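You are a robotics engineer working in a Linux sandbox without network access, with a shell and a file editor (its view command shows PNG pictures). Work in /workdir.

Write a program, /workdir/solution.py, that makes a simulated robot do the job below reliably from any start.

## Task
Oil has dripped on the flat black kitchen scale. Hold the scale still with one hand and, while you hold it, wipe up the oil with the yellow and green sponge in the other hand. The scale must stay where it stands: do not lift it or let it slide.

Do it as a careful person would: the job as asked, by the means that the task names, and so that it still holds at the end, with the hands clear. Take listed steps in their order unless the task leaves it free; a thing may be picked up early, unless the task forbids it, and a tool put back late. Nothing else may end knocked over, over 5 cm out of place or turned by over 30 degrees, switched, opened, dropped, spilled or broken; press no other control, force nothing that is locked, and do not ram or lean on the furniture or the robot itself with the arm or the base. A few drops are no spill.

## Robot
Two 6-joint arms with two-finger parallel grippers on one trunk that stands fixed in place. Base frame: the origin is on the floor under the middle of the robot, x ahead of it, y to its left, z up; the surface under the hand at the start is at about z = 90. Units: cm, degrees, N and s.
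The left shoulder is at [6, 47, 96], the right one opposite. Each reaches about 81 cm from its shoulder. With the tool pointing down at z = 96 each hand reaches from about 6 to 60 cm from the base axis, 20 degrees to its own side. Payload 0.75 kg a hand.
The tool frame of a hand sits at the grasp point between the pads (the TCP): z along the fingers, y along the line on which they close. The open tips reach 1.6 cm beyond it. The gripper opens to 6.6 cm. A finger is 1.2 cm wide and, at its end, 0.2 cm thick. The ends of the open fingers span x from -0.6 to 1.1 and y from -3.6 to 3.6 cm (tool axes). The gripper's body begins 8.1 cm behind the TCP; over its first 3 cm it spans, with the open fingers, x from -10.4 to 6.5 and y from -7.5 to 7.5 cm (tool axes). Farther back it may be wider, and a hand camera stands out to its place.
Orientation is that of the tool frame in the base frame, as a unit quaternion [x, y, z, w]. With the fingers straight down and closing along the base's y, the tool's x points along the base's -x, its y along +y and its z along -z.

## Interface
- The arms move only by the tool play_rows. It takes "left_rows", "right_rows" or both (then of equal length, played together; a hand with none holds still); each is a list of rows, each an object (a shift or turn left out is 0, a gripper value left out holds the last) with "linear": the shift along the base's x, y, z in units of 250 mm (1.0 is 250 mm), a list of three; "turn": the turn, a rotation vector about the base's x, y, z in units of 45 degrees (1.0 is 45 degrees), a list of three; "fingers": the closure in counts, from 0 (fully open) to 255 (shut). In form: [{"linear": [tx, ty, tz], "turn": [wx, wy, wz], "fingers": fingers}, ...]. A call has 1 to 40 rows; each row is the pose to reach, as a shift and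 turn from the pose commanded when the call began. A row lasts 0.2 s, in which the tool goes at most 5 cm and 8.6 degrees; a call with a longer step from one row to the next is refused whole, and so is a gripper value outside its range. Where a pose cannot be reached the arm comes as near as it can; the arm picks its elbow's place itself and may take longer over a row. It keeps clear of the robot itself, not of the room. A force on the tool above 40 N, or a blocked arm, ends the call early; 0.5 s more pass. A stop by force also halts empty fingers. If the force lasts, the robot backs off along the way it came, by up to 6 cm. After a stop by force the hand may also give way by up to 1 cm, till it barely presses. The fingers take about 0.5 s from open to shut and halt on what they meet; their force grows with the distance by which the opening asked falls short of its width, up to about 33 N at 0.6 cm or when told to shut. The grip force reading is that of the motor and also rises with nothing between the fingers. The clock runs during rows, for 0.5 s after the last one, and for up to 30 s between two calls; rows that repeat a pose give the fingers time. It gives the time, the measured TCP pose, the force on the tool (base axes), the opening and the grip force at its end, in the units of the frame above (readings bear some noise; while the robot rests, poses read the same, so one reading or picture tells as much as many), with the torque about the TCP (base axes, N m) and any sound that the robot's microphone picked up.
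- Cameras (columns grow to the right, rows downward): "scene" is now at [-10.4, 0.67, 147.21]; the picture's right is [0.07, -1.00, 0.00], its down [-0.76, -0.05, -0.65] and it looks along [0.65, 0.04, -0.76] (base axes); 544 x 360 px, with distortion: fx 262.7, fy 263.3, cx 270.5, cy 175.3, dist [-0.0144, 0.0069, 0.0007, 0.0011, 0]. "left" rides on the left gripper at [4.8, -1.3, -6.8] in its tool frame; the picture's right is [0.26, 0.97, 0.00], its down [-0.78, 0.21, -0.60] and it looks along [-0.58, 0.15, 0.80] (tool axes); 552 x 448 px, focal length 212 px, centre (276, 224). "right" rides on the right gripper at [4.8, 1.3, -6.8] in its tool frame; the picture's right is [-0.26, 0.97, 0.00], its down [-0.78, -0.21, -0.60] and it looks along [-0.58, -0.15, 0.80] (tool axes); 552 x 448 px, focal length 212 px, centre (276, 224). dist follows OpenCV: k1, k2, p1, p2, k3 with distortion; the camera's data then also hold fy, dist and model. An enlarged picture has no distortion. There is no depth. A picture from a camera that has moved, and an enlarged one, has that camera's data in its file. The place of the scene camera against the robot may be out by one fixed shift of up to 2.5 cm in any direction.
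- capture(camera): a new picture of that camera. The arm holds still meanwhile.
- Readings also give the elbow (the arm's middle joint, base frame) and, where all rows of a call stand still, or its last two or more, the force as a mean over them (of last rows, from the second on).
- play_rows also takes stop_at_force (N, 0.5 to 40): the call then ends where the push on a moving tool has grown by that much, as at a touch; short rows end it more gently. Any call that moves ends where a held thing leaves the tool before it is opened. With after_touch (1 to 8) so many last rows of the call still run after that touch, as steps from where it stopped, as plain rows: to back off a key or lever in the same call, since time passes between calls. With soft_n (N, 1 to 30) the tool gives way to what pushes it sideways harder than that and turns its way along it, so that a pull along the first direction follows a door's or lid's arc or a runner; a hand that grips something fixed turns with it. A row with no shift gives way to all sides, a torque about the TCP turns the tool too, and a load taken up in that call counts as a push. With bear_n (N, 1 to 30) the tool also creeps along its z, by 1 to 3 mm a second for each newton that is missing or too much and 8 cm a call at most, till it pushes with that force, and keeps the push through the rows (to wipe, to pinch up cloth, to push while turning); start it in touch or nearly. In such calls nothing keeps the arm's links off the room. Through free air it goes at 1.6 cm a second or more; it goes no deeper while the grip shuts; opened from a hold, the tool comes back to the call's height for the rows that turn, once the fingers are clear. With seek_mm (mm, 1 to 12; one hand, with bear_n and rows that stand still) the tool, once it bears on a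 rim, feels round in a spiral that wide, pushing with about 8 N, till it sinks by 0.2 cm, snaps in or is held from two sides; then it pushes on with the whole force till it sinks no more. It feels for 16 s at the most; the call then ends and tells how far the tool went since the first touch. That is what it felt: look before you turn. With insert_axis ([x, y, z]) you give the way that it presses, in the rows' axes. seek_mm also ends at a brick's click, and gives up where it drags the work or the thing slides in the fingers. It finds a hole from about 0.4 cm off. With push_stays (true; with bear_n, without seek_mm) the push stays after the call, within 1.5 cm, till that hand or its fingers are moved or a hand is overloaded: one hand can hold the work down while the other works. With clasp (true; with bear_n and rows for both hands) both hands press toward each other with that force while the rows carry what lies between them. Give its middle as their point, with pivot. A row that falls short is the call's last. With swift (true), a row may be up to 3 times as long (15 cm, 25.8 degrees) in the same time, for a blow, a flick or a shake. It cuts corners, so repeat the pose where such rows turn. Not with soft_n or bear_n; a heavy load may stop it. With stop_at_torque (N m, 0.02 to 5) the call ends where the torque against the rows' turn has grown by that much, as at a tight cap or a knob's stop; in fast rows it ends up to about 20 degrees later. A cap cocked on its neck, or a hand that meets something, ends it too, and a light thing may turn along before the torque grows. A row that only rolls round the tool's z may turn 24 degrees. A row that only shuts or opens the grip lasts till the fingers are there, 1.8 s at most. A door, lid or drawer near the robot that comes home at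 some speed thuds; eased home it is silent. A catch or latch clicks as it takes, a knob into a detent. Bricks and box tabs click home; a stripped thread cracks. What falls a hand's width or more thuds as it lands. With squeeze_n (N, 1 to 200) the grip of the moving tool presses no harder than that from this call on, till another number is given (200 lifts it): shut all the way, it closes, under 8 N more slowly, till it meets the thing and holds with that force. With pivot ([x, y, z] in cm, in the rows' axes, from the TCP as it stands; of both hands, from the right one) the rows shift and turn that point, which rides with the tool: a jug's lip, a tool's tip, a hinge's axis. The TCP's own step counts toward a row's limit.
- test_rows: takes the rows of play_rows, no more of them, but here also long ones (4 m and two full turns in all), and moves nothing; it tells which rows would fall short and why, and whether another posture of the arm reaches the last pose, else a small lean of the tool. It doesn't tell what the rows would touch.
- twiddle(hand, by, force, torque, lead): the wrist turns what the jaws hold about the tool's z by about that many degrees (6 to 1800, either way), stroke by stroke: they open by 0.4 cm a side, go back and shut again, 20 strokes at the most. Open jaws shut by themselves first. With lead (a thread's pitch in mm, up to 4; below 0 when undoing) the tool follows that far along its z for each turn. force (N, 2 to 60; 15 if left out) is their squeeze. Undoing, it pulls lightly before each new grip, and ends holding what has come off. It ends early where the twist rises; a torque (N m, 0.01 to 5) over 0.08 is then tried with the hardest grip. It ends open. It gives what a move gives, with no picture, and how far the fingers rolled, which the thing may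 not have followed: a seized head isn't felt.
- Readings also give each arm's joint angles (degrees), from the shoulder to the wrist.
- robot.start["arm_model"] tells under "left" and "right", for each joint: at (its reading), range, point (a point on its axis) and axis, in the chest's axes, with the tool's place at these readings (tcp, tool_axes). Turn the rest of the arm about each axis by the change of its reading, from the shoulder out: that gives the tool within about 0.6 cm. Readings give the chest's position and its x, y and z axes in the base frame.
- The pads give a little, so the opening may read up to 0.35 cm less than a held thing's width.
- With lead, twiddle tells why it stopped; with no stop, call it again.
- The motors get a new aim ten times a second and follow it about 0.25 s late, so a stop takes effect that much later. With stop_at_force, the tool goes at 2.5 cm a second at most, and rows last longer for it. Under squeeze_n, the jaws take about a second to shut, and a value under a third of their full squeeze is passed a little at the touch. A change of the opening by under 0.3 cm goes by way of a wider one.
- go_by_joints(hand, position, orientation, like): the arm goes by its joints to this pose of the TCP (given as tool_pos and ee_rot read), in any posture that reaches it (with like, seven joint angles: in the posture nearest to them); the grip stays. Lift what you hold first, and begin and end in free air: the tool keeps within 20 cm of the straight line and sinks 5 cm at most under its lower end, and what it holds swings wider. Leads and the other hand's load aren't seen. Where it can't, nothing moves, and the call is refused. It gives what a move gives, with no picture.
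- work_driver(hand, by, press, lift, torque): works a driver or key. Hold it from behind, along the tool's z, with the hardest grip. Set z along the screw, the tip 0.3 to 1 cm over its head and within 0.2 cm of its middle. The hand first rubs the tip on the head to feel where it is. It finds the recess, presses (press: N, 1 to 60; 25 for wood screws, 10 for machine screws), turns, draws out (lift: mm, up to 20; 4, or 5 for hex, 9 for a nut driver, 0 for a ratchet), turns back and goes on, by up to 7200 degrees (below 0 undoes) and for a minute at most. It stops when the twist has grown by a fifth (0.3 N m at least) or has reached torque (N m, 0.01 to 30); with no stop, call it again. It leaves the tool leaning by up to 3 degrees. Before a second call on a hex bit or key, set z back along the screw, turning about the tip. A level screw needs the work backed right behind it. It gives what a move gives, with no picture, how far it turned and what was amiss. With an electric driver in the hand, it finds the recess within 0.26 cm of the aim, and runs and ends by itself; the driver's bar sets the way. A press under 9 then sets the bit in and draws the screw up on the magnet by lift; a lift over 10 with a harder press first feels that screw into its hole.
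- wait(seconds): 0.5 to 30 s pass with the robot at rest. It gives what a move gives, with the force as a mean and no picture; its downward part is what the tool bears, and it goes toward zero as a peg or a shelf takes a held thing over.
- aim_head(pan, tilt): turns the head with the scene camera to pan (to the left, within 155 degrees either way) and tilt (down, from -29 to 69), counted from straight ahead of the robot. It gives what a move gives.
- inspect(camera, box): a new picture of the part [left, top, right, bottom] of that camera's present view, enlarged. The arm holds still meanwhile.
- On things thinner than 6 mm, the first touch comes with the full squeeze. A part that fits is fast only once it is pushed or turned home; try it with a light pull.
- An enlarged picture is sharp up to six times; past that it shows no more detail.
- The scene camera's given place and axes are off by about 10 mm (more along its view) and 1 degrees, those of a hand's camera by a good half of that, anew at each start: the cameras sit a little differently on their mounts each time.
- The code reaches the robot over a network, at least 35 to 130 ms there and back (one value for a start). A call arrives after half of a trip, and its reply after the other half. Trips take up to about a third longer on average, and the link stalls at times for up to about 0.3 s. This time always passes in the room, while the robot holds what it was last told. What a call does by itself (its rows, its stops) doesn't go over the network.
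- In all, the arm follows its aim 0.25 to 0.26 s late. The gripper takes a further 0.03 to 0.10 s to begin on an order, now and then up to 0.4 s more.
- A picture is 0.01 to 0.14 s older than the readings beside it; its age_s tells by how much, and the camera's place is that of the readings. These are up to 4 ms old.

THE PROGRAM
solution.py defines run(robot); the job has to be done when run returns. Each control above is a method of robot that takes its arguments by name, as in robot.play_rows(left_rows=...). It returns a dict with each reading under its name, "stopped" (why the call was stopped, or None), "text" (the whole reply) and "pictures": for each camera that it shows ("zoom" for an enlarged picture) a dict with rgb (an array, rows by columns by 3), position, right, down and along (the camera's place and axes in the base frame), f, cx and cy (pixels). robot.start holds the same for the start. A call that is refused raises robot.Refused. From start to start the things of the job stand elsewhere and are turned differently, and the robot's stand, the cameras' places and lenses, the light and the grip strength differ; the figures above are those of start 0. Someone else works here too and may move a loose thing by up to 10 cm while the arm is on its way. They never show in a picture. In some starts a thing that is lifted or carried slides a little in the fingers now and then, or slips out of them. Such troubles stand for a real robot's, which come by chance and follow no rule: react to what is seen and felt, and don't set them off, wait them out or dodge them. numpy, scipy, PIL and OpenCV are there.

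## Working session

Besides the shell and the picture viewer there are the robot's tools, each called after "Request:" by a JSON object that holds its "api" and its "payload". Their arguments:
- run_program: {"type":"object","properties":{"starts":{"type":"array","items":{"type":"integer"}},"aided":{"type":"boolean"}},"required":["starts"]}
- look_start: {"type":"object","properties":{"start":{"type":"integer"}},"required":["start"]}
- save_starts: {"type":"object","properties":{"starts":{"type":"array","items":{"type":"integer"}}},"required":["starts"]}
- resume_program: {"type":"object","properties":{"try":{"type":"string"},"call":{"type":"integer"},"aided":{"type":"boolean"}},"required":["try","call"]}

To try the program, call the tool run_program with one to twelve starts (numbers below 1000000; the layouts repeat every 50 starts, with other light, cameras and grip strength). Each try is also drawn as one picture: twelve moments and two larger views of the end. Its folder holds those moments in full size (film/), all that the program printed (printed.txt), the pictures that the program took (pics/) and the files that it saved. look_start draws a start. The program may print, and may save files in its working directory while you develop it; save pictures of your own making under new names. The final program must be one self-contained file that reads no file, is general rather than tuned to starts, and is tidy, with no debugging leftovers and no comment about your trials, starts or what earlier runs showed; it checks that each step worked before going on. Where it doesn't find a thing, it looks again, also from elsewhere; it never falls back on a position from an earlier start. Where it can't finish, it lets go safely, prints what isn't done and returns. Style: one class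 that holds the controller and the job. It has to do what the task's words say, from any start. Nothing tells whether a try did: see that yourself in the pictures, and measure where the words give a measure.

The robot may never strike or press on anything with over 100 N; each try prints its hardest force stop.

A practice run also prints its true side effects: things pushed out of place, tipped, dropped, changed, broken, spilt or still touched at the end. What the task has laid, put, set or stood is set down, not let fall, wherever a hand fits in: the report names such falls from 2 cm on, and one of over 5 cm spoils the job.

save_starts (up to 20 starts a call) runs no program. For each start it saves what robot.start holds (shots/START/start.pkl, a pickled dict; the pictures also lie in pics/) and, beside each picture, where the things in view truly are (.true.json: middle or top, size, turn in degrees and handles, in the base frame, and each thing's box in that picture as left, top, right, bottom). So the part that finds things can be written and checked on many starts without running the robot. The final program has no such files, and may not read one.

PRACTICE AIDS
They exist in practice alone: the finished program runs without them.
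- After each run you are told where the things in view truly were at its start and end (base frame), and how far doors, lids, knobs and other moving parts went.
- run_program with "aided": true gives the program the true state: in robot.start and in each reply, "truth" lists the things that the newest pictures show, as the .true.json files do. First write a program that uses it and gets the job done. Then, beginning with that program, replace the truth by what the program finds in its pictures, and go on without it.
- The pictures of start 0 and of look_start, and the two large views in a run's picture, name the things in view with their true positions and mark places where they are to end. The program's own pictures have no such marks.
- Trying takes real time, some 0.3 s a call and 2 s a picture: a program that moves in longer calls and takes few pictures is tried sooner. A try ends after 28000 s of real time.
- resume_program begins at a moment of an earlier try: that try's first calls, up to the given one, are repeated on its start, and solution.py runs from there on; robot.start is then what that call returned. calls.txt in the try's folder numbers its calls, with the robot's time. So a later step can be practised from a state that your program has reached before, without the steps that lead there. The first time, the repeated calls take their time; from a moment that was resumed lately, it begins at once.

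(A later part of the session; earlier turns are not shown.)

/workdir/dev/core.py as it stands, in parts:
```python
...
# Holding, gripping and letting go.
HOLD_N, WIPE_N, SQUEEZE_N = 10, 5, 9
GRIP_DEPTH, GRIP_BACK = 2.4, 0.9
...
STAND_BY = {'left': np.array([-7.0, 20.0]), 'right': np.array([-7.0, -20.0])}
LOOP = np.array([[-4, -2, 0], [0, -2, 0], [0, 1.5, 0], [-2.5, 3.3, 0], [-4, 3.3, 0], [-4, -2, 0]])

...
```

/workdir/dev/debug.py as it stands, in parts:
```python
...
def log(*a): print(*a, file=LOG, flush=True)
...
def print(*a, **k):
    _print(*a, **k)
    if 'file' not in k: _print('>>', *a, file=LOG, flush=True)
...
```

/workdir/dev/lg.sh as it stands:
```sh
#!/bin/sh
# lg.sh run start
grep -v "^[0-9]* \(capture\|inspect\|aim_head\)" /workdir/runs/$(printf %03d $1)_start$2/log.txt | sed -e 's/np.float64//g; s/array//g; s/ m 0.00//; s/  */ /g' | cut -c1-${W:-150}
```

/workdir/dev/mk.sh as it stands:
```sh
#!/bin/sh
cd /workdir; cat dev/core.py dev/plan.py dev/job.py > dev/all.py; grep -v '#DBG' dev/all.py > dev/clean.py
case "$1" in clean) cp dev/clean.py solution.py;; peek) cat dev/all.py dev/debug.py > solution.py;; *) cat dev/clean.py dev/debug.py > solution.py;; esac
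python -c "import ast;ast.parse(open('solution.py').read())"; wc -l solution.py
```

```bash
cd /workdir && W=190 dev/lg.sh 45 90 | sed -n 1,150p
```

```text
1 1.4 move<park<prepare l [ 28.15 32.95 109.95] st 43.0 F [9.2, -7.8, 9.0] gap 6.6 0.1 - 
 T sponge [44.6, -8.1, 91.6] top 93.2 yaw 38
 calibrate (([-0.48, 0.12, 0.53]), (0.8557692307692307))
3 5.0 move<park<prepare r [ 28.17 -40.13 110.67] st 41.7 F [11.4, 4.3, 6.2] gap 6.6 0.1 - 
 calibrate (([-0.39, -0.18, 0.55]), (1.0))
 fit_scale [47.73 24.79 92.91 53.65] tip [0. 0.] sc 1.00 seen 1.00
 find_scale 0.6751512835737743
 fit_scale [47.67 24.73 93.1 53.71] tip [-0. -0.] sc 0.89 seen 1.00
 find_oil [(18.91, ([0.15, 2.35]), ([5.3, 5. ])), (0.09, ([5.5, 5.3]), ([0.2, 0.2]))]
 fit_sponge [45.91 -8.75 95.86 37.22] tip [0. 0.] sc 1.00 seen 1.00
 choose_grasp (([45.91, -8.75, 93.2 , 37.22]), 40, -1, -7)
10 10.9 move<move_beside<hover_over_sponge r [ 41.29 -14.59 103.5 ] st 41.3 F [-10.7, -8.2, -2.9] gap 6.6 0.0 - 
 fit_sponge [44.68 -8.58 94.44 36.95] tip [-0.75 -2.18] sc 1.00 seen 1.00
12 12.6 move<move_beside<take_sponge r [ 43.63 -13.05 101.11] st 42.7 F [-12.4, -6.9, -2.1] gap 6.6 0.0 - 
 fit_sponge [44.76 -8.61 94.21 36.85] tip [-1.1 -2.17] sc 0.99 seen 1.00
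14 14.2 move<move_beside<take_sponge r [ 45.49 -12.04 98.11] st 43.3 F [-11.3, -8.1, 0.6] gap 6.6 0.1 - 
 fit_sponge [44.82 -8.56 93.94 36.8 ] tip [-1.51 -1.82] sc 1.00 seen 1.00
16 16.3 move<move_beside<edge_in r [ 45.34 -10.91 97.5 ] st 43.1 F [2.6, 0.3, 6.5] gap 6.6 0.1 - 
17 18.4 move<move_beside<edge_in r [ 44.44 -10.53 95.96] st 42.3 F [2.8, 0.4, 6.4] gap 6.6 0.0 - 
18 20.3 move<move_beside<edge_in r [43.41 -9.72 95.28] st 42.3 F [-9.7, -8.8, -0.7] gap 6.6 0.1 - 
 T sponge [44.5, -8.0, 91.6] top 93.2 yaw 36
19 21.8 move<move_beside<edge_in r [43.22 -8.73 95.05] st 42.5 F [-7.0, -8.3, 1.7] gap 6.6 0.2 - 
 T sponge [44.4, -7.2, 91.6] top 93.2 yaw 35
 fit_sponge [44.4 -7.52 93.72 34.8 ] tip [-1.34 -1.18] sc 0.96 seen 1.00
21 23.1 move<move_beside<edge_in r [43.21 -8.48 94.72] st 42.6 F [-9.8, -10.6, -0.7] gap 6.6 0.1 - 
 T sponge [44.4, -7.1, 91.6] top 93.2 yaw 35
22 24.4 move<move_beside<edge_in r [42.93 -7.92 94.4 ] st 43.2 F [-5.5, -8.6, 3.1] gap 6.6 0.0 - 
 T sponge [44.3, -6.8, 91.6] top 93.2 yaw 35
23 25.6 move<move_beside<edge_in r [42.81 -7.7 94.13] st 43.4 F [-9.1, -13.4, -1.0] gap 6.6 0.2 - 
 T sponge [44.2, -6.7, 91.6] top 93.2 yaw 35
24 26.9 sink<take_sponge<hand_over r [42.97 -7.51 93.26] st 43.3 F [1.4, 2.0, 7.2] gap 6.6 0.0 - 
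 T sponge [44.2, -6.5, 91.6] top 93.2 yaw 36
25 28.3 sink<take_sponge<hand_over r [43.01 -7.46 92.93] st 43.2 F [1.9, 1.5, 6.8] gap 6.6 0.1 - 
26 30.9 take_sponge<hand_over r [42.95 -7.48 92.79] st 43.1 F [-3.3, -5.0, 4.4] gap 4.7 5.6 - 
 T sponge [44.1, -6.5, 91.6] top 93.2 yaw 37
27 32.4 move<rise<take_sponge r [42.82 -7.57 94.88] st 44.4 F [0.2, -1.3, -9.4] gap 4.3 5.6 - 
 T sponge [43.9, -6.6, 93.2] top 95.2 yaw 36
28 33.6 move<rise<take_sponge r [42.94 -7.46 97.24] st 44.7 F [-0.1, -0.2, -8.4] gap 4.3 5.2 - 
 T sponge [44.1, -6.4, 95.6] top 97.5 yaw 36
 sponge_roll 3.255419410418625
30 36.2 move<set_down<hand_over r [32.28 -1.64 99.96] st 45.7 F [-10.6, -11.6, -2.1] gap 4.3 6.0 - 
 T sponge [32.1, -0.2, 98.2] top 100.0 yaw -89
31 37.3 move<set_down<hand_over r [31.9 -1.17 98.53] st 45.5 F [2.5, 0.1, 6.1] gap 4.3 5.0 - 
 T sponge [31.7, 0.3, 96.7] top 98.5 yaw -88
32 39.1 move<set_down<hand_over r [31.77 0.57 98.23] st 56.0 F [-12.5, -20.6, -8.1] gap 4.3 5.9 - 
 T sponge [31.8, 1.0, 96.0] top 99.7 yaw -87
33 40.3 move<set_down<hand_over r [31.8 0.71 96.49] st 55.3 F [6.7, 8.8, 5.3] gap 4.3 5.2 - 
 T sponge [31.9, 1.1, 94.3] top 98.0 yaw -87
34 42.2 let_go<set_down<hand_over r [31.78 0.71 96.47] st 55.3 F [1.8, 3.7, 1.9] gap 6.6 0.0 - 
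 T sponge [31.9, 0.1, 91.6] top 93.2 yaw -87
 fit_sponge [31.66 0.12 93.81 92.04] tip [0.01 0.14] sc 0.99 seen 1.00
36 43.3 move<rise<lift_off r [31.67 0.57 96.95] st 55.5 F [-6.3, -9.5, -7.4] gap 6.6 0.1 - 
37 44.2 move<rise<lift_off r [31.81 0.83 98.28] st 56.0 F [-8.8, -14.5, -6.9] gap 6.6 0.1 - 
 fit_sponge [31.58 0.19 93.94 92.1 ] tip [0.51 0.28] sc 1.00 seen 1.00
39 45.5 move<rise<lift_off r [ 31.87 0.95 101.47] st 57.2 F [-13.0, -21.7, -9.4] gap 6.6 0.0 - 
 fit_sponge [31.68 0.32 94.14 92.35] tip [ 1.17 -0.81] sc 1.00 seen 1.00
41 49.3 move<park<hand_over r [ 28.36 -39.73 110.27] st 41.7 F [9.3, 4.3, 4.2] gap 6.6 0.1 - 
 fit_sponge [32.84 -0.4 96.37 92.59] tip [ 0. -0.] sc 1.00 seen 1.00
 choose_grasp (([ 32.84, -0.4 , 93.2 , 272.59]), 40, -1, -147)
44 54.5 move<move_beside<hover_over_sponge l [ 30.3 6.57 103.32] st 40.2 F [-8.4, 12.4, -2.7] gap 6.6 0.0 - 
 fit_sponge [31.66 0.36 94.18 94.53] tip [-0.67 0.44] sc 1.00 seen 1.00
46 56.1 move<move_beside<take_sponge l [ 28.63 3.41 101.26] st 40.3 F [-3.1, 7.8, 1.5] gap 6.6 0.0 - 
 fit_sponge [ 31.44 0.23 93.93 274.39] tip [0.1 0.52] sc 0.99 seen 1.00
48 57.8 move<move_beside<take_sponge l [28.25 1.38 98.01] st 40.3 F [-2.2, 6.5, 3.0] gap 6.6 0.0 - 
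 fit_sponge [ 31.43 0.18 93.7 274.51] tip [0.44 0.47] sc 0.99 seen 1.00
50 59.8 move<move_beside<edge_in l [28.97 1.08 96.9 ] st 40.2 F [-0.1, -3.1, 6.7] gap 6.6 0.1 - 
51 61.8 move<move_beside<edge_in l [30.22 1.59 95.62] st 39.9 F [1.5, -4.8, 7.4] gap 6.6 0.1 - 
52 63.3 move<move_beside<edge_in l [31. 1.97 95.1 ] st 40.2 F [-9.9, 12.3, -1.4] gap 6.6 0.0 - 
53 64.9 move<move_beside<edge_in l [31.99 1.71 94.77] st 41.3 F [-10.7, 13.1, -0.6] gap 6.6 0.0 - 
 T sponge [32.5, -0.2, 91.6] top 93.2 yaw -87
 fit_sponge [ 32.31 0.02 93.61 274.54] tip [0.07 0.79] sc 0.71 seen 1.00
55 65.9 move<move_beside<edge_in l [32.14 1.51 94.67] st 42.0 F [-9.2, 13.4, -0.6] gap 6.6 0.1 - 
 T sponge [32.6, -0.3, 91.6] top 93.2 yaw -87
56 67.4 move<move_beside<edge_in l [32.74 1.39 94.24] st 43.2 F [-10.5, 11.7, -1.6] gap 6.6 0.1 - 
 T sponge [32.9, -0.4, 91.6] top 93.2 yaw -87
57 68.6 move<move_beside<edge_in l [33.01 1.57 93.95] st 43.7 F [-11.2, 11.3, 0.2] gap 6.6 0.1 - 
 T sponge [33.0, -0.3, 91.6] top 93.2 yaw -89
58 69.9 sink<take_sponge l [33.14 1.28 93.48] st 43.6 F [0.8, -2.4, 6.3] gap 6.6 0.0 - 
 T sponge [33.2, -0.4, 91.6] top 93.2 yaw -87
59 71.3 sink<take_sponge l [33.15 1.35 92.85] st 43.4 F [2.7, -4.4, 6.4] gap 6.6 0.0 - 
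 T sponge [33.3, -0.4, 91.6] top 93.2 yaw -88
60 74.2 take_sponge l [33.27 1.43 92.72] st 43.4 F [-1.8, 1.8, 4.1] gap 4.7 5.5 - 
 T sponge [33.4, -0.3, 91.6] top 93.2 yaw -87
61 76.0 move<rise<take_sponge l [33.06 1.62 94.97] st 44.6 F [-1.1, 1.7, -9.6] gap 4.3 5.6 - 
 T sponge [33.2, 0.0, 93.4] top 95.4 yaw -87
62 77.1 move<rise<take_sponge l [33.2 1.27 97.29] st 45.1 F [-1.8, 0.5, -9.3] gap 4.3 5.3 - 
 T sponge [33.3, -0.4, 95.8] top 97.6 yaw -88
 sponge_roll 2.530942426065579
64 82.5 move<stand_by<hold_scale l [40.73 44.48 99.1 ] st 29.1 F [1.6, -0.6, -4.8] gap 4.3 5.7 - 
 T sponge [42.5, 43.5, 97.6] top 99.4 yaw -29
65 83.5 move<stand_by<hold_scale l [40.91 44.69 98.24] st 29.1 F [1.8, -0.2, 6.1] gap 4.3 5.9 - 
 T sponge [42.6, 43.7, 96.7] top 98.5 yaw -29
 fit_scale [47.76 24.8 92.9 53.64] tip [0. 0.] sc 1.00 seen 1.00
 find_scale 0.6568855788543866
 fit_scale [47.67 24.73 93.1 53.7 ] tip [-0. -0.] sc 0.89 seen 1.00
 find_oil [(18.46, ([0.16, 2.35]), ([5.1, 5.1])), (0.84, ([6.7 , 9.59]), ([2. , 0.9]))]
 choose_hold (([-6.6 , -6.77, 0. ]), (60.295999116107446))
69 89.3 move<hold_scale r [ 45.72 10.42 104.86] st 58.2 F [-15.8, -24.1, -7.9] gap 6.6 0.1 - 
 T sponge [42.5, 43.7, 96.5] top 98.3 yaw -29
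 fit_scale [45. 24.77 91.01 53.65] tip [-2.43 -0.85] sc 1.00 seen 1.00
 find_scale 0.5854799721230391
71 90.8 move<hold_scale r [45.77 13.96 97.87] st 58.6 F [-16.6, -23.4, -2.4] gap 6.6 0.0 - 
 fit_scale [45.14 24.72 91.21 53.96] tip [-2.57 -1.05] sc 0.71 seen 1.00
73 95.9 hold_scale r [45.63 14.21 97.74] st 58.6 F [7.4, 9.7, 5.1] gap 0.0 0.0 - 
 T sponge [42.5, 43.7, 96.4] top 98.2 yaw -29
74 97.4 move<hold_scale r [46.05 14.24 94.26] st 58.1 F [2.7, 3.4, 6.6] gap 0.0 0.0 - 
75 98.4 move<hold_scale r [46.05 14.18 93.25] st 57.9 F [-3.8, -4.4, 4.3] gap 0.0 0.1 - 
 T sponge [42.5, 43.7, 96.4] top 98.2 yaw -28
76 101.7 press<hold_scale r [46.34 14.54 93.07] st 57.8 F [4.4, 7.2, 13.4] gap 0.0 0.1 - 
 T sponge [42.4, 43.7, 96.4] top 98.2 yaw -29
77 102.9 move<stand_by l [38.39 44.68 96.77] st 27.1 F [14.2, -0.6, -0.4] gap 4.3 5.4 - 
 T sponge [40.0, 43.6, 95.3] top 97.2 yaw -31
 fit_scale [47.48 24.65 93.26 53.87] tip [ 0. -0.] sc 0.83 seen 1.00
 find_oil [(18.14, ([0.16, 2.33]), ([5.3, 4.9]))]
79 105.5 move<wipe_round l [40.33 30.34 97.57] st 30.5 F [-11.6, 7.0, -1.7] gap 4.3 5.1 - 
 T sponge [41.9, 29.5, 95.9] top 97.8 yaw -30
80 106.8 move<wipe_round l [41.44 29.71 95.64] st 30.1 F [1.6, -1.3, 7.9] gap 4.3 5.8 - 
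 T sponge [43.1, 28.9, 94.0] top 95.8 yaw -30
81 107.8 move<wipe_round l [41.2 29.87 95.1 ] st 29.9 F [1.4, -0.9, 5.2] gap 4.32 5.6 - 
 T sponge [42.8, 29.0, 93.5] top 95.3 yaw -30
82 110.0 press<wipe_round l [41.19 29.88 94.57] st 29.6 F [1.3, -0.6, 10.8] gap 4.32 6.2 - 
 T sponge [42.8, 29.0, 93.4] top 95.0 yaw -29
83 114.9 press<wipe_round l [41.07 29.1 93.79] st 29.1 F [2.4, -7.5, 8.1] gap 4.32 6.7 - 
 T sponge [42.8, 28.0, 93.4] top 95.4 yaw -28
84 116.3 move<rise<stand_by l [40.66 30.11 94.86] st 30.2 F [0.5, -0.3, -12.4] gap 4.32 6.0 - 
 T sponge [42.4, 29.2, 93.7] top 95.3 yaw -29
85 117.5 move<rise<stand_by l [41.37 29.29 97.26] st 31.1 F [1.5, 0.0, -10.6] gap 4.32 5.6 - 
 T sponge [43.1, 28.4, 96.1] top 97.9 yaw -30
86 119.8 move<stand_by l [38.43 44.42 98.49] st 27.5 F [14.2, 0.3, -0.6] gap 4.32 5.9 - 
 T sponge [40.2, 43.2, 97.5] top 99.4 yaw -30
87 120.8 move<stand_by l [38.09 44.64 97.87] st 27.0 F [4.1, 0.5, 6.1] gap 4.32 6.2 - 
 T sponge [39.9, 43.5, 96.8] top 98.6 yaw -30
 fit_scale [47.51 24.67 93.25 53.88] tip [ 0. -0.] sc 0.85 seen 1.00
 find_oil []
89 123.3 move<wipe_round l [40.43 30.35 96.66] st 30.4 F [-10.9, 7.1, -1.7] gap 4.32 5.7 - 
 T sponge [42.1, 29.5, 95.4] top 97.0 yaw -29
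90 124.5 move<wipe_round l [41.33 29.84 95.68] st 30.1 F [3.5, 1.0, 7.2] gap 4.32 6.0 - 
 T sponge [43.1, 28.9, 94.5] top 96.2 yaw -29
91 125.4 move<wipe_round l [40.98 30.01 95.05] st 29.7 F [2.0, -0.4, 8.6] gap 4.32 5.7 - 
 T sponge [42.7, 29.1, 93.8] top 95.5 yaw -29
92 127.6 press<wipe_round l [41.01 29.97 94.35] st 29.3 F [3.1, -0.5, 8.5] gap 4.32 6.5 - 
 T sponge [42.7, 29.1, 93.4] top 95.1 yaw -29
93 129.4 press<wipe_round l [44.06 28.27 93.81] st 32.1 F [5.1, -3.9, 4.4] gap 4.32 7.1 - stopped in row 7 (left hand): the force on the tool passed its limit at 40 N (the readings are from 
 T sponge [45.6, 27.5, 93.3] top 95.1 yaw -27
>> Setback: the left hand was stopped: stopped in row 7 (left hand): the force on the tool passed its limit at 40 N (the readings are from after the stop); the commanded pose is now the meas
94 130.8 move<rise<stand_by l [43.68 28.49 96.05] st 33.2 F [0.2, 0.0, -10.9] gap 4.32 6.3 - ['stops so far: 1, the hardest at 40 N']
 T sponge [45.4, 27.7, 94.9] top 96.5 yaw -29
95 131.8 move<rise<stand_by l [44.07 28.28 97.19] st 33.7 F [-0.7, -2.4, -8.8] gap 4.32 6.0 - ['stops so far: 1, the hardest at 40 N']
 T sponge [45.8, 27.4, 95.9] top 97.6 yaw -29
96 134.3 move<stand_by<hold_scale l [38.66 44.46 98.6 ] st 27.6 F [14.6, 0.2, 0.0] gap 4.32 6.4 - ['stops so far: 1, the hardest at 40 N']
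```

View /workdir/runs/045_start90/film.png

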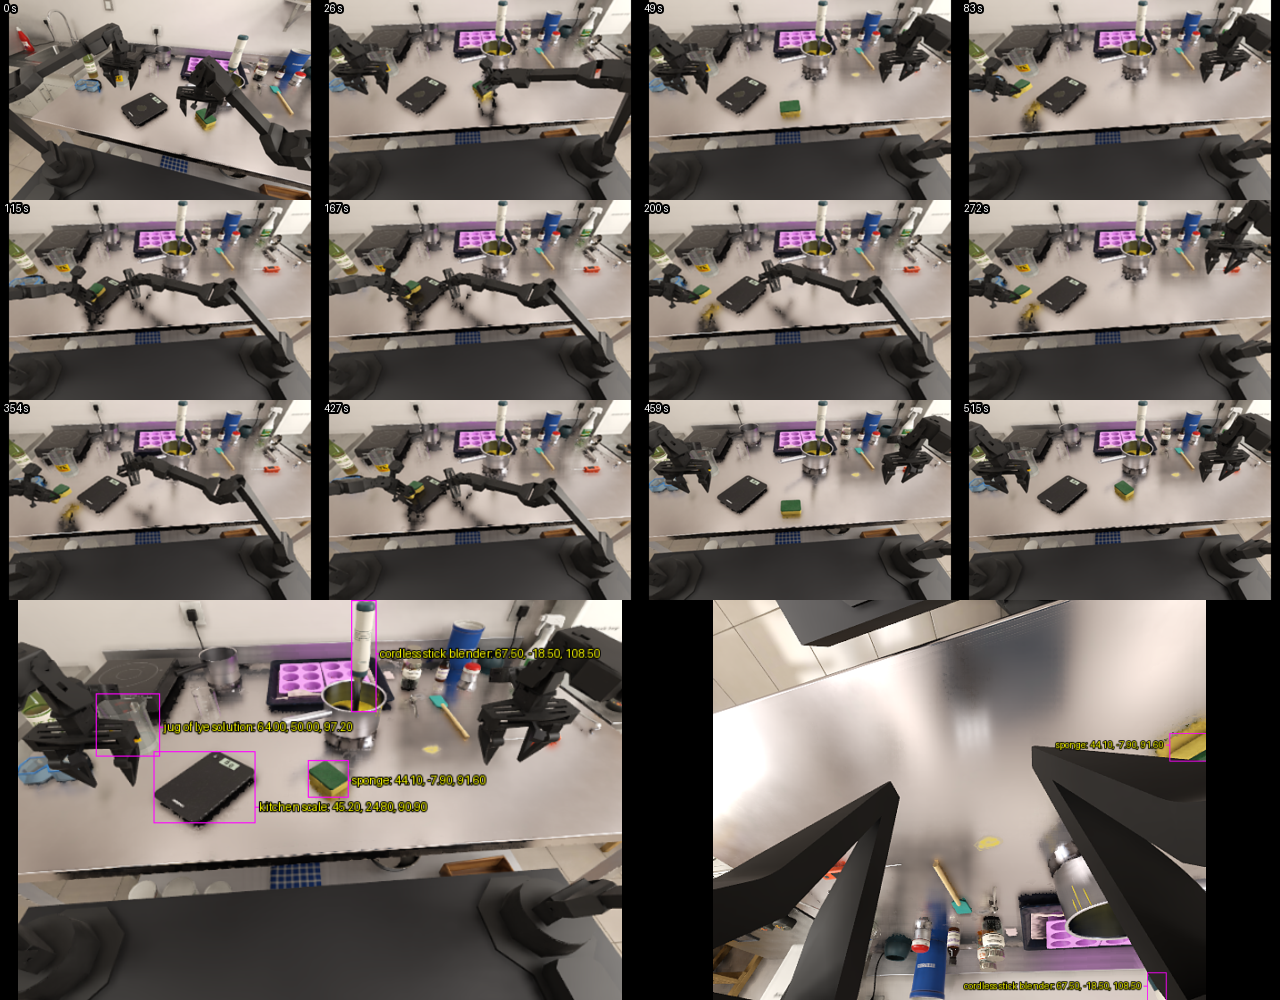

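```bash
cd /workdir && for s in 90 140; do echo == $s; W=170 dev/lg.sh 45 $s | grep -A1 "press<wipe_round\|find_oil\|choose_tilt\|choose_hold" | grep -v "^--" | cut -c1-130| head -90; done; echo; W=150 dev/lg.sh 44 40 | grep -A1 "press<wipe_round"
```

```text
== 90
 find_oil [(18.91, ([0.15, 2.35]), ([5.3, 5. ])), (0.09, ([5.5, 5.3]), ([0.2, 0.2]))]
 fit_sponge [45.91 -8.75 95.86 37.22] tip [0. 0.] sc 1.00 seen 1.00
 find_oil [(18.46, ([0.16, 2.35]), ([5.1, 5.1])), (0.84, ([6.7 , 9.59]), ([2. , 0.9]))]
 choose_hold (([-6.6 , -6.77, 0. ]), (60.295999116107446))
69 89.3 move<hold_scale r [ 45.72 10.42 104.86] st 58.2 F [-15.8, -24.1, -7.9] gap 6.6 0.1 - 
 find_oil [(18.14, ([0.16, 2.33]), ([5.3, 4.9]))]
79 105.5 move<wipe_round l [40.33 30.34 97.57] st 30.5 F [-11.6, 7.0, -1.7] gap 4.3 5.1 - 
82 110.0 press<wipe_round l [41.19 29.88 94.57] st 29.6 F [1.3, -0.6, 10.8] gap 4.32 6.2 - 
 T sponge [42.8, 29.0, 93.4] top 95.0 yaw -29
83 114.9 press<wipe_round l [41.07 29.1 93.79] st 29.1 F [2.4, -7.5, 8.1] gap 4.32 6.7 - 
 T sponge [42.8, 28.0, 93.4] top 95.4 yaw -28
 find_oil []
89 123.3 move<wipe_round l [40.43 30.35 96.66] st 30.4 F [-10.9, 7.1, -1.7] gap 4.32 5.7 - 
92 127.6 press<wipe_round l [41.01 29.97 94.35] st 29.3 F [3.1, -0.5, 8.5] gap 4.32 6.5 - 
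 T sponge [42.7, 29.1, 93.4] top 95.1 yaw -29
93 129.4 press<wipe_round l [44.06 28.27 93.81] st 32.1 F [5.1, -3.9, 4.4] gap 4.32 7.1 - stopped in row 7 (left hand): the force 
 T sponge [45.6, 27.5, 93.3] top 95.1 yaw -27
 find_oil []
 choose_hold (([-6.6 , -6.77, 0. ]), (60.225988784387255))
105 150.5 move<hold_scale r [ 45.78 10.33 104.95] st 58.4 F [-16.1, -23.5, -7.6] gap 6.58 0.0 - ['stops so far: 1, the hardest at 
 find_oil []
115 166.6 move<wipe_round l [40.88 30.61 97.16] st 30.7 F [-11.2, 6.6, -1.9] gap 4.32 5.1 - ['stops so far: 1, the hardest at 40 N
118 171.1 press<wipe_round l [41.17 29.92 94.18] st 29.2 F [3.3, -0.3, 9.9] gap 4.34 6.5 - ['stops so far: 1, the hardest at 40 N'
 T sponge [42.8, 29.1, 93.4] top 95.1 yaw -29
119 172.7 press<wipe_round l [43.25 28.77 93.82] st 31.2 F [9.3, -4.7, 4.2] gap 4.32 6.7 - stopped in row 6 (left hand): the force
 T sponge [44.8, 28.0, 93.3] top 95.1 yaw -26
 find_oil []
 choose_hold (([-6.6 , -6.77, 0. ]), (60.17898916548266))
131 193.5 move<hold_scale r [ 45.91 10.6 105.24] st 58.6 F [-17.4, -24.9, -8.3] gap 6.6 0.1 - ['stops so far: 2, the hardest at 40
 find_oil []
141 209.7 move<wipe_round l [40.94 30.18 97. ] st 30.9 F [-10.1, 6.7, -0.5] gap 4.32 6.0 - ['stops so far: 2, the hardest at 40 N'
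144 214.1 press<wipe_round l [41.26 29.96 94.22] st 29.5 F [2.5, -1.1, 11.2] gap 4.32 6.5 - ['stops so far: 2, the hardest at 40 N
 T sponge [42.9, 29.1, 93.4] top 95.1 yaw -29
145 215.8 press<wipe_round l [43.64 28.72 93.82] st 31.7 F [8.4, -3.5, 3.2] gap 4.32 6.1 - stopped in row 6 (left hand): the force
 T sponge [45.2, 28.0, 93.3] top 95.1 yaw -26
 find_oil []
 choose_hold (([-6.6 , -6.77, 0. ]), (60.12133017749371))
157 236.7 move<hold_scale r [ 45.99 10.28 105.3 ] st 58.5 F [-14.2, -20.9, -7.0] gap 6.58 0.1 - ['stops so far: 3, the hardest at 
 find_oil []
167 252.5 move<wipe_round l [41.13 30.18 96.97] st 31.1 F [-11.6, 6.5, -1.2] gap 4.32 6.1 - ['stops so far: 3, the hardest at 40 N
170 256.8 press<wipe_round l [41.49 29.87 94.19] st 29.7 F [1.1, -1.0, 10.3] gap 4.34 7.0 - ['stops so far: 3, the hardest at 40 N
 T sponge [43.1, 29.0, 93.4] top 95.1 yaw -28
171 258.4 press<wipe_round l [43.62 28.86 93.81] st 31.7 F [6.9, -3.2, 4.4] gap 4.32 6.4 - stopped in row 6 (left hand): the force
 T sponge [45.1, 28.1, 93.3] top 95.1 yaw -25
 find_oil []
 choose_hold (([-6.6 , -6.77, 0. ]), (60.08662027534694))
183 279.4 move<hold_scale r [ 45.91 10.01 104.93] st 58.2 F [-16.7, -22.7, -6.1] gap 6.55 0.1 - ['stops so far: 4, the hardest at 
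 find_oil []
194 296.4 move<wipe_round l [41.36 30.37 97.03] st 31.1 F [-11.5, 6.9, -1.1] gap 4.32 6.4 - ['stops so far: 4, the hardest at 40 N
197 300.8 press<wipe_round l [41.45 29.83 94.21] st 29.6 F [1.3, -0.9, 10.0] gap 4.34 6.7 - ['stops so far: 4, the hardest at 40 N
 T sponge [43.1, 29.0, 93.4] top 95.1 yaw -29
198 302.5 press<wipe_round l [43.82 28.69 93.8 ] st 31.8 F [6.7, -4.1, 4.1] gap 4.32 6.8 - stopped in row 6 (left hand): the force
 T sponge [45.3, 27.9, 93.3] top 95.1 yaw -27
 find_oil []
 choose_hold (([-6.6 , -6.77, 0. ]), (60.04436867515562))
210 323.4 move<hold_scale r [ 46.06 10.5 105.3 ] st 58.7 F [-17.2, -25.1, -8.0] gap 6.6 0.1 - ['stops so far: 5, the hardest at 40
 find_oil []
220 339.3 move<wipe_round l [41.31 30.06 96.74] st 31.1 F [-11.9, 6.5, -3.8] gap 4.32 6.1 - ['stops so far: 5, the hardest at 40 N
223 343.6 press<wipe_round l [41.6 29.86 94.3 ] st 29.8 F [1.7, -1.0, 10.0] gap 4.32 6.5 - ['stops so far: 5, the hardest at 40 N'
 T sponge [43.2, 29.0, 93.4] top 95.1 yaw -28
224 345.2 press<wipe_round l [44. 28.72 93.81] st 32.0 F [9.6, -4.4, 4.6] gap 4.32 6.8 - stopped in row 6 (left hand): the force o
 T sponge [45.5, 27.9, 93.3] top 95.1 yaw -26
 find_oil []
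 choose_hold (([-6.6 , -6.77, 0. ]), (60.01296758361436))
236 366.2 move<hold_scale r [ 46. 10.47 105.04] st 58.6 F [-12.7, -20.4, -6.1] gap 6.6 0.1 - ['stops so far: 6, the hardest at 40 
 find_oil []
246 382.5 move<wipe_round l [41.59 30.17 97.16] st 31.4 F [-12.3, 7.3, -1.6] gap 4.32 5.9 - ['stops so far: 6, the hardest at 40 N
249 387.0 press<wipe_round l [41.57 29.82 94.17] st 29.6 F [1.5, -0.7, 10.8] gap 4.34 7.1 - ['stops so far: 6, the hardest at 40 N
 T sponge [43.2, 29.0, 93.4] top 95.1 yaw -28
250 388.7 press<wipe_round l [44.16 28.52 93.79] st 32.1 F [7.2, -4.6, 3.2] gap 4.32 6.5 - stopped in row 6 (left hand): the force
 T sponge [45.7, 27.8, 93.3] top 95.1 yaw -26
 find_oil []
 choose_hold (([-6.6 , -6.77, 0. ]), (59.972414721664165))
262 409.3 move<hold_scale r [ 45.91 10.03 105.25] st 58.3 F [-16.5, -24.0, -7.0] gap 6.6 0.0 - ['stops so far: 7, the hardest at 4
 find_oil []
272 425.6 move<wipe_round l [41.59 30.28 97.02] st 31.3 F [-11.0, 6.8, -1.6] gap 4.32 6.4 - ['stops so far: 7, the hardest at 40 N
275 430.1 press<wipe_round l [41.76 29.76 94.18] st 29.8 F [-1.2, 0.5, 7.1] gap 4.34 6.3 - ['stops so far: 7, the hardest at 40 N'
 T sponge [43.4, 29.0, 93.4] top 95.1 yaw -28
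276 431.4 press<wipe_round l [42.91 29.18 93.83] st 30.9 F [8.5, -4.1, 3.7] gap 4.32 6.5 - stopped in row 4 (left hand): the force
 T sponge [44.4, 28.4, 93.3] top 95.1 yaw -27
== 140
 find_oil [(20.71, ([0.14, 2.51]), ([5.6, 5.1]))]
 fit_sponge [45.49 -8.23 96.42 38.47] tip [0. 0.] sc 1.00 seen 1.00
 find_oil [(20.15, ([0.15, 2.49]), ([5.6, 5.1]))]
 choose_hold (([-6.6 , -6.77, 0. ]), (60.91663478551379))
72 93.8 move<hold_scale r [ 45.23 10.85 104.81] st 58.2 F [-16.0, -23.7, -6.7] gap 6.6 0.1 - 
 find_oil [(19.91, ([0.17, 2.48]), ([5.5, 5.1]))]
82 110.1 move<wipe_round l [40.54 30.2 97.45] st 30.6 F [-9.3, 5.4, -0.6] gap 3.84 7.2 - 
84 113.6 press<wipe_round l [41.21 29.77 94.71] st 29.4 F [2.6, -0.6, 9.7] gap 3.88 7.9 - 
 T sponge [42.7, 29.1, 93.5] top 95.1 yaw -28
85 118.6 press<wipe_round l [41.13 28.78 93.76] st 28.8 F [1.2, -7.0, 12.2] gap 3.88 8.1 - 
 T sponge [42.6, 27.8, 93.4] top 95.5 yaw -27
 find_oil []
91 127.4 move<wipe_round l [40.42 30.28 97.11] st 30.3 F [-11.3, 5.9, -2.6] gap 3.86 7.7 - 
94 132.0 press<wipe_round l [40.93 29.78 94.32] st 29.3 F [2.1, -1.4, 10.9] gap 3.88 8.4 - 
 T sponge [42.5, 29.0, 93.4] top 95.1 yaw -27
95 133.8 press<wipe_round l [43.58 28.53 93.82] st 31.7 F [7.7, -3.5, 3.9] gap 3.88 8.0 - stopped in row 6 (left hand): the force 
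 T sponge [44.9, 27.9, 93.3] top 95.1 yaw -26
 find_oil []
 choose_hold (([-6.6 , -6.77, 0. ]), (60.863161517041476))
107 155.3 move<hold_scale r [ 45.38 10.77 104.74] st 58.4 F [-15.4, -23.2, -4.6] gap 6.6 0.1 - ['stops so far: 1, the hardest at 4
 find_oil []
118 172.6 move<wipe_round l [40.91 30.42 97.06] st 30.8 F [-10.6, 6.7, -1.4] gap 3.86 8.0 - ['stops so far: 1, the hardest at 40 N
121 177.2 press<wipe_round l [40.91 29.89 94.25] st 29.2 F [1.2, -0.4, 8.9] gap 3.88 8.0 - ['stops so far: 1, the hardest at 40 N'
 T sponge [42.4, 29.1, 93.4] top 95.1 yaw -28
122 178.8 press<wipe_round l [43.13 28.78 93.81] st 31.3 F [7.6, -4.7, 4.8] gap 3.88 8.0 - stopped in row 6 (left hand): the force
 T sponge [44.5, 28.1, 93.3] top 95.1 yaw -24
 find_oil []
 choose_hold (([-6.6 , -6.77, 0. ]), (60.8299032055288))
134 200.1 move<hold_scale r [ 45.25 10.8 105.04] st 58.5 F [-10.5, -16.0, -2.3] gap 6.58 0.0 - ['stops so far: 2, the hardest at 4
 find_oil []
143 215.3 move<wipe_round l [41.05 30.29 97.27] st 31.0 F [-10.6, 7.0, -2.0] gap 3.86 7.5 - ['stops so far: 2, the hardest at 40 N
146 219.9 press<wipe_round l [41.14 29.86 94.26] st 29.4 F [1.6, 0.5, 10.0] gap 3.88 7.7 - ['stops so far: 2, the hardest at 40 N'
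 T sponge [42.6, 29.2, 93.4] top 95.1 yaw -26
147 221.5 press<wipe_round l [43.07 28.8 93.81] st 31.2 F [7.1, -4.0, 3.6] gap 3.88 8.1 - stopped in row 5 (left hand): the force 
 T sponge [44.4, 28.2, 93.3] top 95.1 yaw -25
 find_oil []
 choose_hold (([-6.6 , -6.77, 0. ]), (60.80950013794669))
159 243.0 move<hold_scale r [ 45.13 10.57 104.63] st 58.1 F [-14.8, -22.5, -4.7] gap 6.6 0.0 - ['stops so far: 3, the hardest at 4
 find_oil []
170 260.2 move<wipe_round l [41.12 30.31 97.08] st 30.9 F [-11.2, 6.7, -1.9] gap 3.86 7.9 - ['stops so far: 3, the hardest at 40 N
173 264.7 press<wipe_round l [41.15 29.9 94.39] st 29.4 F [1.1, -1.3, 10.4] gap 3.88 8.1 - ['stops so far: 3, the hardest at 40 N'
 T sponge [42.6, 29.2, 93.4] top 95.1 yaw -27
174 266.5 press<wipe_round l [43.74 28.6 93.81] st 31.8 F [5.2, -3.4, 3.7] gap 3.88 9.0 - stopped in row 6 (left hand): the force 
 T sponge [45.1, 28.0, 93.3] top 95.1 yaw -24
 find_oil []
 choose_hold (([-6.6 , -6.77, 0. ]), (60.76766785731211))
186 288.0 move<hold_scale r [ 45.27 10.79 104.92] st 58.3 F [-17.2, -23.9, -7.9] gap 6.56 0.1 - ['stops so far: 4, the hardest at 
 find_oil []
196 304.4 move<wipe_round l [41.02 30.37 97.04] st 30.8 F [-10.9, 6.3, -1.8] gap 3.86 7.6 - ['stops so far: 4, the hardest at 40 N
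199 308.9 press<wipe_round l [41.14 29.8 94.23] st 29.3 F [-2.6, 0.7, 6.7] gap 3.88 8.8 - ['stops so far: 4, the hardest at 40 N']
 T sponge [42.6, 29.1, 93.4] top 95.1 yaw -27
200 310.3 press<wipe_round l [42.32 29.25 93.82] st 30.3 F [5.1, -2.8, 3.1] gap 3.88 8.9 - stopped in row 4 (left hand): the force
 T sponge [43.6, 28.6, 93.3] top 95.1 yaw -24
 find_oil []
 choose_hold (([-6.6 , -6.77, 0. ]), (60.73939670830466))
211 330.2 move<hold_scale r [ 45.42 10.87 105.01] st 58.5 F [-17.9, -25.6, -8.9] gap 6.6 0.0 - ['stops so far: 5, the hardest at 4
 find_oil []
221 346.7 move<wipe_round l [40.94 30.32 96.66] st 30.8 F [-11.4, 6.8, -1.7] gap 3.86 7.9 - ['stops so far: 5, the hardest at 40 N
224 351.1 press<wipe_round l [41.34 29.81 94.34] st 29.6 F [1.8, -0.4, 10.1] gap 3.88 8.0 - ['stops so far: 5, the hardest at 40 N
 T sponge [42.8, 29.1, 93.4] top 95.1 yaw -26
225 352.7 press<wipe_round l [43.71 28.52 93.83] st 31.8 F [8.3, -4.9, 4.1] gap 3.88 8.3 - stopped in row 6 (left hand): the force
 T sponge [45.0, 27.9, 93.3] top 95.2 yaw -25
 find_oil []
 choose_hold (([-6.6 , -6.77, 0. ]), (60.693137654116924))
237 374.1 move<hold_scale r [ 45.51 10.69 105.16] st 58.4 F [-16.5, -26.5, -9.0] gap 6.6 0.0 - ['stops so far: 6, the hardest at 4
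 find_oil []
247 390.6 move<wipe_round l [41.21 30.05 96.93] st 31.0 F [-10.8, 6.2, -4.1] gap 3.86 7.6 - ['stops so far: 6, the hardest at 40 N
250 395.0 press<wipe_round l [41.43 29.97 94.19] st 29.5 F [0.3, 0.0, 10.9] gap 3.88 8.4 - ['stops so far: 6, the hardest at 40 N'
 T sponge [42.8, 29.3, 93.4] top 95.1 yaw -27
251 396.9 press<wipe_round l [44.34 28.52 93.82] st 32.3 F [5.2, -3.6, 4.3] gap 3.88 7.9 - stopped in row 7 (left hand): the force
 T sponge [45.7, 27.9, 93.3] top 95.2 yaw -24
 find_oil []
 choose_hold (([-6.6 , -6.77, 0. ]), (60.62766325501376))
263 418.2 move<hold_scale r [ 45.43 10.52 105.02] st 58.2 F [-15.8, -23.0, -6.7] gap 6.6 0.1 - ['stops so far: 7, the hardest at 4
 find_oil []
273 434.4 move<wipe_round l [41.48 30.04 97.18] st 31.4 F [-10.0, 6.6, -1.6] gap 3.86 7.4 - ['stops so far: 7, the hardest at 40 N
276 439.0 press<wipe_round l [41.56 29.84 94.35] st 29.8 F [1.7, -1.4, 10.1] gap 3.88 8.3 - ['stops so far: 7, the hardest at 40 N
 T sponge [43.0, 29.1, 93.4] top 95.1 yaw -27
277 440.8 press<wipe_round l [44.3 28.47 93.82] st 32.3 F [8.4, -4.9, 4.7] gap 3.88 8.3 - stopped in row 6 (left hand): the force 
 T sponge [45.6, 27.9, 93.3] top 95.2 yaw -25

82 112.5 press<wipe_round l [40.97 29.75 94.38] st 29.3 F [2.6, -1.0, 10.3] gap 3.96 7.8 - 
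 T sponge [41.8, 29.4, 93.4] top 95.1 yaw -28
83 117.5 press<wipe_round l [40.89 28.89 93.76] st 29.0 F [4.3, -8.4, 13.2] gap 3.83 7.8 - 
 T sponge [41.8, 28.3, 93.4] top 95.3 yaw -27
--
92 130.9 press<wipe_round l [41.09 29.91 94.42] st 29.4 F [1.6, -1.3, 10.8] gap 3.86 8.3 - 
 T sponge [42.0, 29.5, 93.4] top 95.1 yaw -27
93 136.4 press<wipe_round l [41.17 29.31 93.78] st 29.1 F [4.7, -5.8, 11.3] gap 3.8 9.0 - 
 T sponge [42.1, 28.8, 93.4] top 95.3 yaw -26
```

```bash
cd /workdir && ls runs/045_start90 runs/045_start90/pics | head -80; sed -n 76,96p runs/045_start90/calls.txt | cut -c1-600
```

```text
runs/045_start90:
calls.txt
film
film.png
log.txt
pics
printed.txt
solution.py

runs/045_start90/pics:
000_left.json
000_left.png
000_right.json
000_right.png
000_scene.json
000_scene.png
002_left.json
002_left.png
004_right.json
004_right.png
007_scene.json
007_scene.png
008_zoom.json
008_zoom.png
010_scene.json
010_scene.png
012_right.json
012_right.png
014_right.json
014_right.png
017_right.json
017_right.png
023_right.json
023_right.png
034_right.json
034_right.png
042_right.json
042_right.png
045_right.json
045_right.png
047_right.json
047_right.png
051_scene.json
051_scene.png
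053_left.json
053_left.png
056_left.json
056_left.png
058_left.json
058_left.png
064_left.json
064_left.png
075_left.json
075_left.png
080_scene.json
080_scene.png
081_zoom.json
081_zoom.png
083_right.json
083_right.png
086_right.json
086_right.png
094_zoom.json
094_zoom.png
106_zoom.json
106_zoom.png
124_scene.json
124_scene.png
125_zoom.json
125_zoom.png
127_right.json
127_right.png
129_right.json
129_right.png
136_zoom.json
136_zoom.png
154_scene.json
154_scene.png
155_zoom.json
155_zoom.png
76 101.7 s play_rows
77 102.9 s play_rows
78 102.9 s inspect
79 105.5 s play_rows
80 106.8 s play_rows
81 107.8 s play_rows
82 110.0 s play_rows
83 114.9 s play_rows
84 116.3 s play_rows
85 117.5 s play_rows
86 119.8 s play_rows
87 120.8 s play_rows
88 120.8 s inspect
89 123.3 s play_rows
90 124.5 s play_rows
91 125.4 s play_rows
92 127.6 s play_rows
93 129.4 s play_rows
94 130.8 s play_rows
95 131.8 s play_rows
96 134.3 s play_rows
```

```bash
cd /workdir && cat > dev/wz.py <<'E'
import sys,glob,re
num=lambda s:[float(x) for x in re.findall(r'-?\d+\.?\d*',s.replace('np.float64',''))]
for run in sys.argv[1:]:
  for d in sorted(glob.glob(f'/workdir/runs/{int(run):03d}_*')):
    try: L=open(d+'/log.txt').read().split('\n')
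    except Exception: continue
    out=d.split('/')[-1]+':'; n=0
    for i,l in enumerate(L):
        m=re.match(r'\d+ \S+ (\S+) ([rl]) \[(.*?)\] st (\S+) F \[(.*?)\] gap (\S+) (\S+)',l)
        if 'choose_grasp' in l: tilt=num(l)[4]
        if 'choose_tilt' in l: out+=f' wt{l.split()[1]}'
        if not m: continue
        z=num(m.group(3))[2]
        if m.group(1).startswith('take_sponge'): out+=f' | grip t{tilt:.0f} {z-90:.2f} g{m.group(6)}'
        if m.group(1).startswith('press<wipe'):
            n+=1
            if n<7: out+=f' {z-91.8:.2f}'+(f'(F{num(m.group(5))[2]:.0f} g{m.group(6)} st{float(m.group(4)):.0f})' if n%2==0 else '')
    print(out)
E
python dev/wz.py 45 44 35 34 33 | cut -c1-220
```

```text
045_start0: wt39 wt36 | grip t36 2.50 g4.74 2.51 1.77(F5 g4.22 st54) 2.22 1.74(F10 g3.81 st54)
045_start13: wt37 wt40 | grip t40 3.46 g4.59 3.41 2.87(F9 g3.66 st55) 3.22 2.87(F9 g3.66 st54)
045_start140: | grip t40 2.84 g4.42 | grip t40 2.56 g4.64 2.91 1.96(F12 g3.88 st29) 2.52 2.02(F4 g3.88 st32) 2.45 2.01(F5 g3.88 st31) | grip t40 3.04 g4.4
045_start23: wt50 wt47 | grip t47 2.08 g4.82 2.48 1.96(F10 g4.61 st54) 2.35 1.94(F9 g4.5 st54) 2.36 1.93(F8 g4.39 st54)
045_start24: wt32 wt32 | grip t32 3.85 g4.71 2.78 2.18(F12 g3.99 st53) 2.66 2.21(F11 g3.84 st53)
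045_start32: wt44 wt43 | grip t43 2.99 g4.77 2.36 1.60(F10 g3.53 st54) 2.30 1.62(F9 g3.55 st54)
045_start44: wt45 wt40 | grip t40 2.43 g4.65 2.70 1.86(F8 g3.8 st54) 2.71 1.79(F7 g3.8 st54)
045_start47: wt32 wt32 | grip t32 2.99 g4.49 2.91 1.97(F9 g4.07 st49) 2.76 1.80(F8 g4.03 st48)
045_start90: | grip t40 2.79 g4.7 | grip t40 2.72 g4.7 2.77 1.99(F8 g4.32 st29) 2.55 2.01(F4 g4.32 st32) 2.38 2.02(F4 g4.32 st31) | grip t40 2.83 g4.75
045_start95: wt32 wt32 | grip t32 2.91 g4.6 3.15 2.36(F9 g3.47 st53) 3.19 2.38(F8 g3.55 st53)
044_start40: | grip t40 2.73 g4.58 | grip t40 2.44 g4.69 2.58 1.96(F13 g3.83 st29) 2.62 1.98(F11 g3.8 st29) | grip t40 2.91 g4.46
044_start45: wt32 wt32 | grip t32 2.84 g4.56 2.87 2.29(F8 g3.6 st54) 3.01 2.12(F11 g3.54 st54)
044_start49: wt32 wt32 | grip t32 2.24 g4.6 3.30 2.56(F9 g3.81 st51) 3.12 2.56(F9 g3.61 st51)
035_start104: wt32 wt32 | grip t32 2.32 g4.68 2.49 1.63(F12 g4.03 st53) 2.28 1.63(F12 g3.88 st52)
035_start107: wt32 wt32 | grip t32 2.79 g4.58 2.69 1.93(F8 g4.18 st51) 2.50 1.91(F9 g3.76 st51)
035_start113: wt46 wt40 | grip t40 3.40 g4.33 | grip t40 3.52 g4.69 3.44 2.87(F7 g4.33 st55) 3.06 2.87(F12 g4.08 st55)
035_start174: wt32 wt32 | grip t32 3.98 g4.59 3.06 2.21(F14 g4.25 st53) 2.80 2.21(F12 g3.96 st53)
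034_start100: wt32 wt37 | grip t37 2.47 g4.71 2.55 1.80(F11 g4.48 st54) 2.32 1.74(F12 g4.01 st55)
034_start124: wt32 wt32 | grip t32 3.87 g4.71 2.98 2.20(F11 g4.22 st53) 2.80 2.22(F11 g3.96 st53)
034_start37: wt32 wt32 | grip t32 2.77 g4.49 | grip t32 2.97 g4.54 3.03 2.27(F9 g4.18 st52) 2.88 2.15(F9 g4.18 st53)
034_start66: wt32 wt32 | grip t32 4.41 g4.58 1.73 0.89(F8 g3.78 st47) 1.70 0.89(F6 g3.63 st46)
033_start37: wt32 wt32 | grip t32 2.80 g4.51 | grip t32 3.06 g4.52 3.04 2.23(F10 g4.25 st53) 3.00 2.17(F9 g4.27 st53) 2.93 2.17(F9 g4.27 st52)
033_start38: wt32 wt32 | grip t32 2.62 g4.61 3.19 2.41(F8 g4.25 st49) 3.05 2.21(F5 g4.07 st49) 2.82 2.20(F11 g3.82 st49)
033_start39: wt32 wt32 | grip t32 3.09 g4.56 3.03 2.27(F11 g4.25 st53) 2.79 2.24(F12 g3.89 st53) 2.83 2.25(F10 g3.77 st53)
033_start51: wt39 wt41 | grip t41 2.98 g4.72 2.77 1.94(F10 g4.36 st54) 2.54 1.90(F10 g4.18 st54) 2.51 1.89(F11 g4.03 st54)
033_start55: wt32 wt39 | grip t39 2.49 g4.34 3.14 2.42(F11 g3.5 st55) 2.93 2.32(F10 g3.5 st54) 3.20 2.26(F13 g3.5 st55)
033_start66: wt32 wt32 | grip t32 4.45 g4.58 2.17 0.87(F9 g3.57 st47) 1.94 0.89(F5 g3.46 st47) 1.84 0.87(F10 g3.48 st47)
033_start82: wt40 wt43 | grip t43 3.28 g4.76 2.47 1.74(F8 g4.4 st54) 2.35 1.62(F9 g4.37 st54) 2.29 1.60(F8 g4.37 st54)
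```

```bash
cd /workdir && cp dev/core.py dev/core_v45.py && cp dev/plan.py dev/plan_v45.py && cp dev/job.py dev/job_v45.py && python - <<'E'
p='/workdir/dev/core.py'; s=open(p).read()
s=s.replace("HOLD_N, WIPE_N, SQUEEZE_N = 10, 5, 9","HOLD_N, WIPE_N, SQUEEZE_N = 10, 2, 9")
s=s.replace("LOOP = np.array([[-4, -2, 0], [0, -2, 0], [0, 1.5, 0], [-2.5, 3.3, 0], [-4, 3.3, 0], [-4, -2, 0]])","LOOP = np.array([[0, -2, 0], [0, 1.5, 0], [-2.5, 3.3, 0], [-4, 3.3, 0], [-4, -2, 0]])")
open(p,'w').write(s)
E
dev/mk.sh
```

```text
997 solution.py
```

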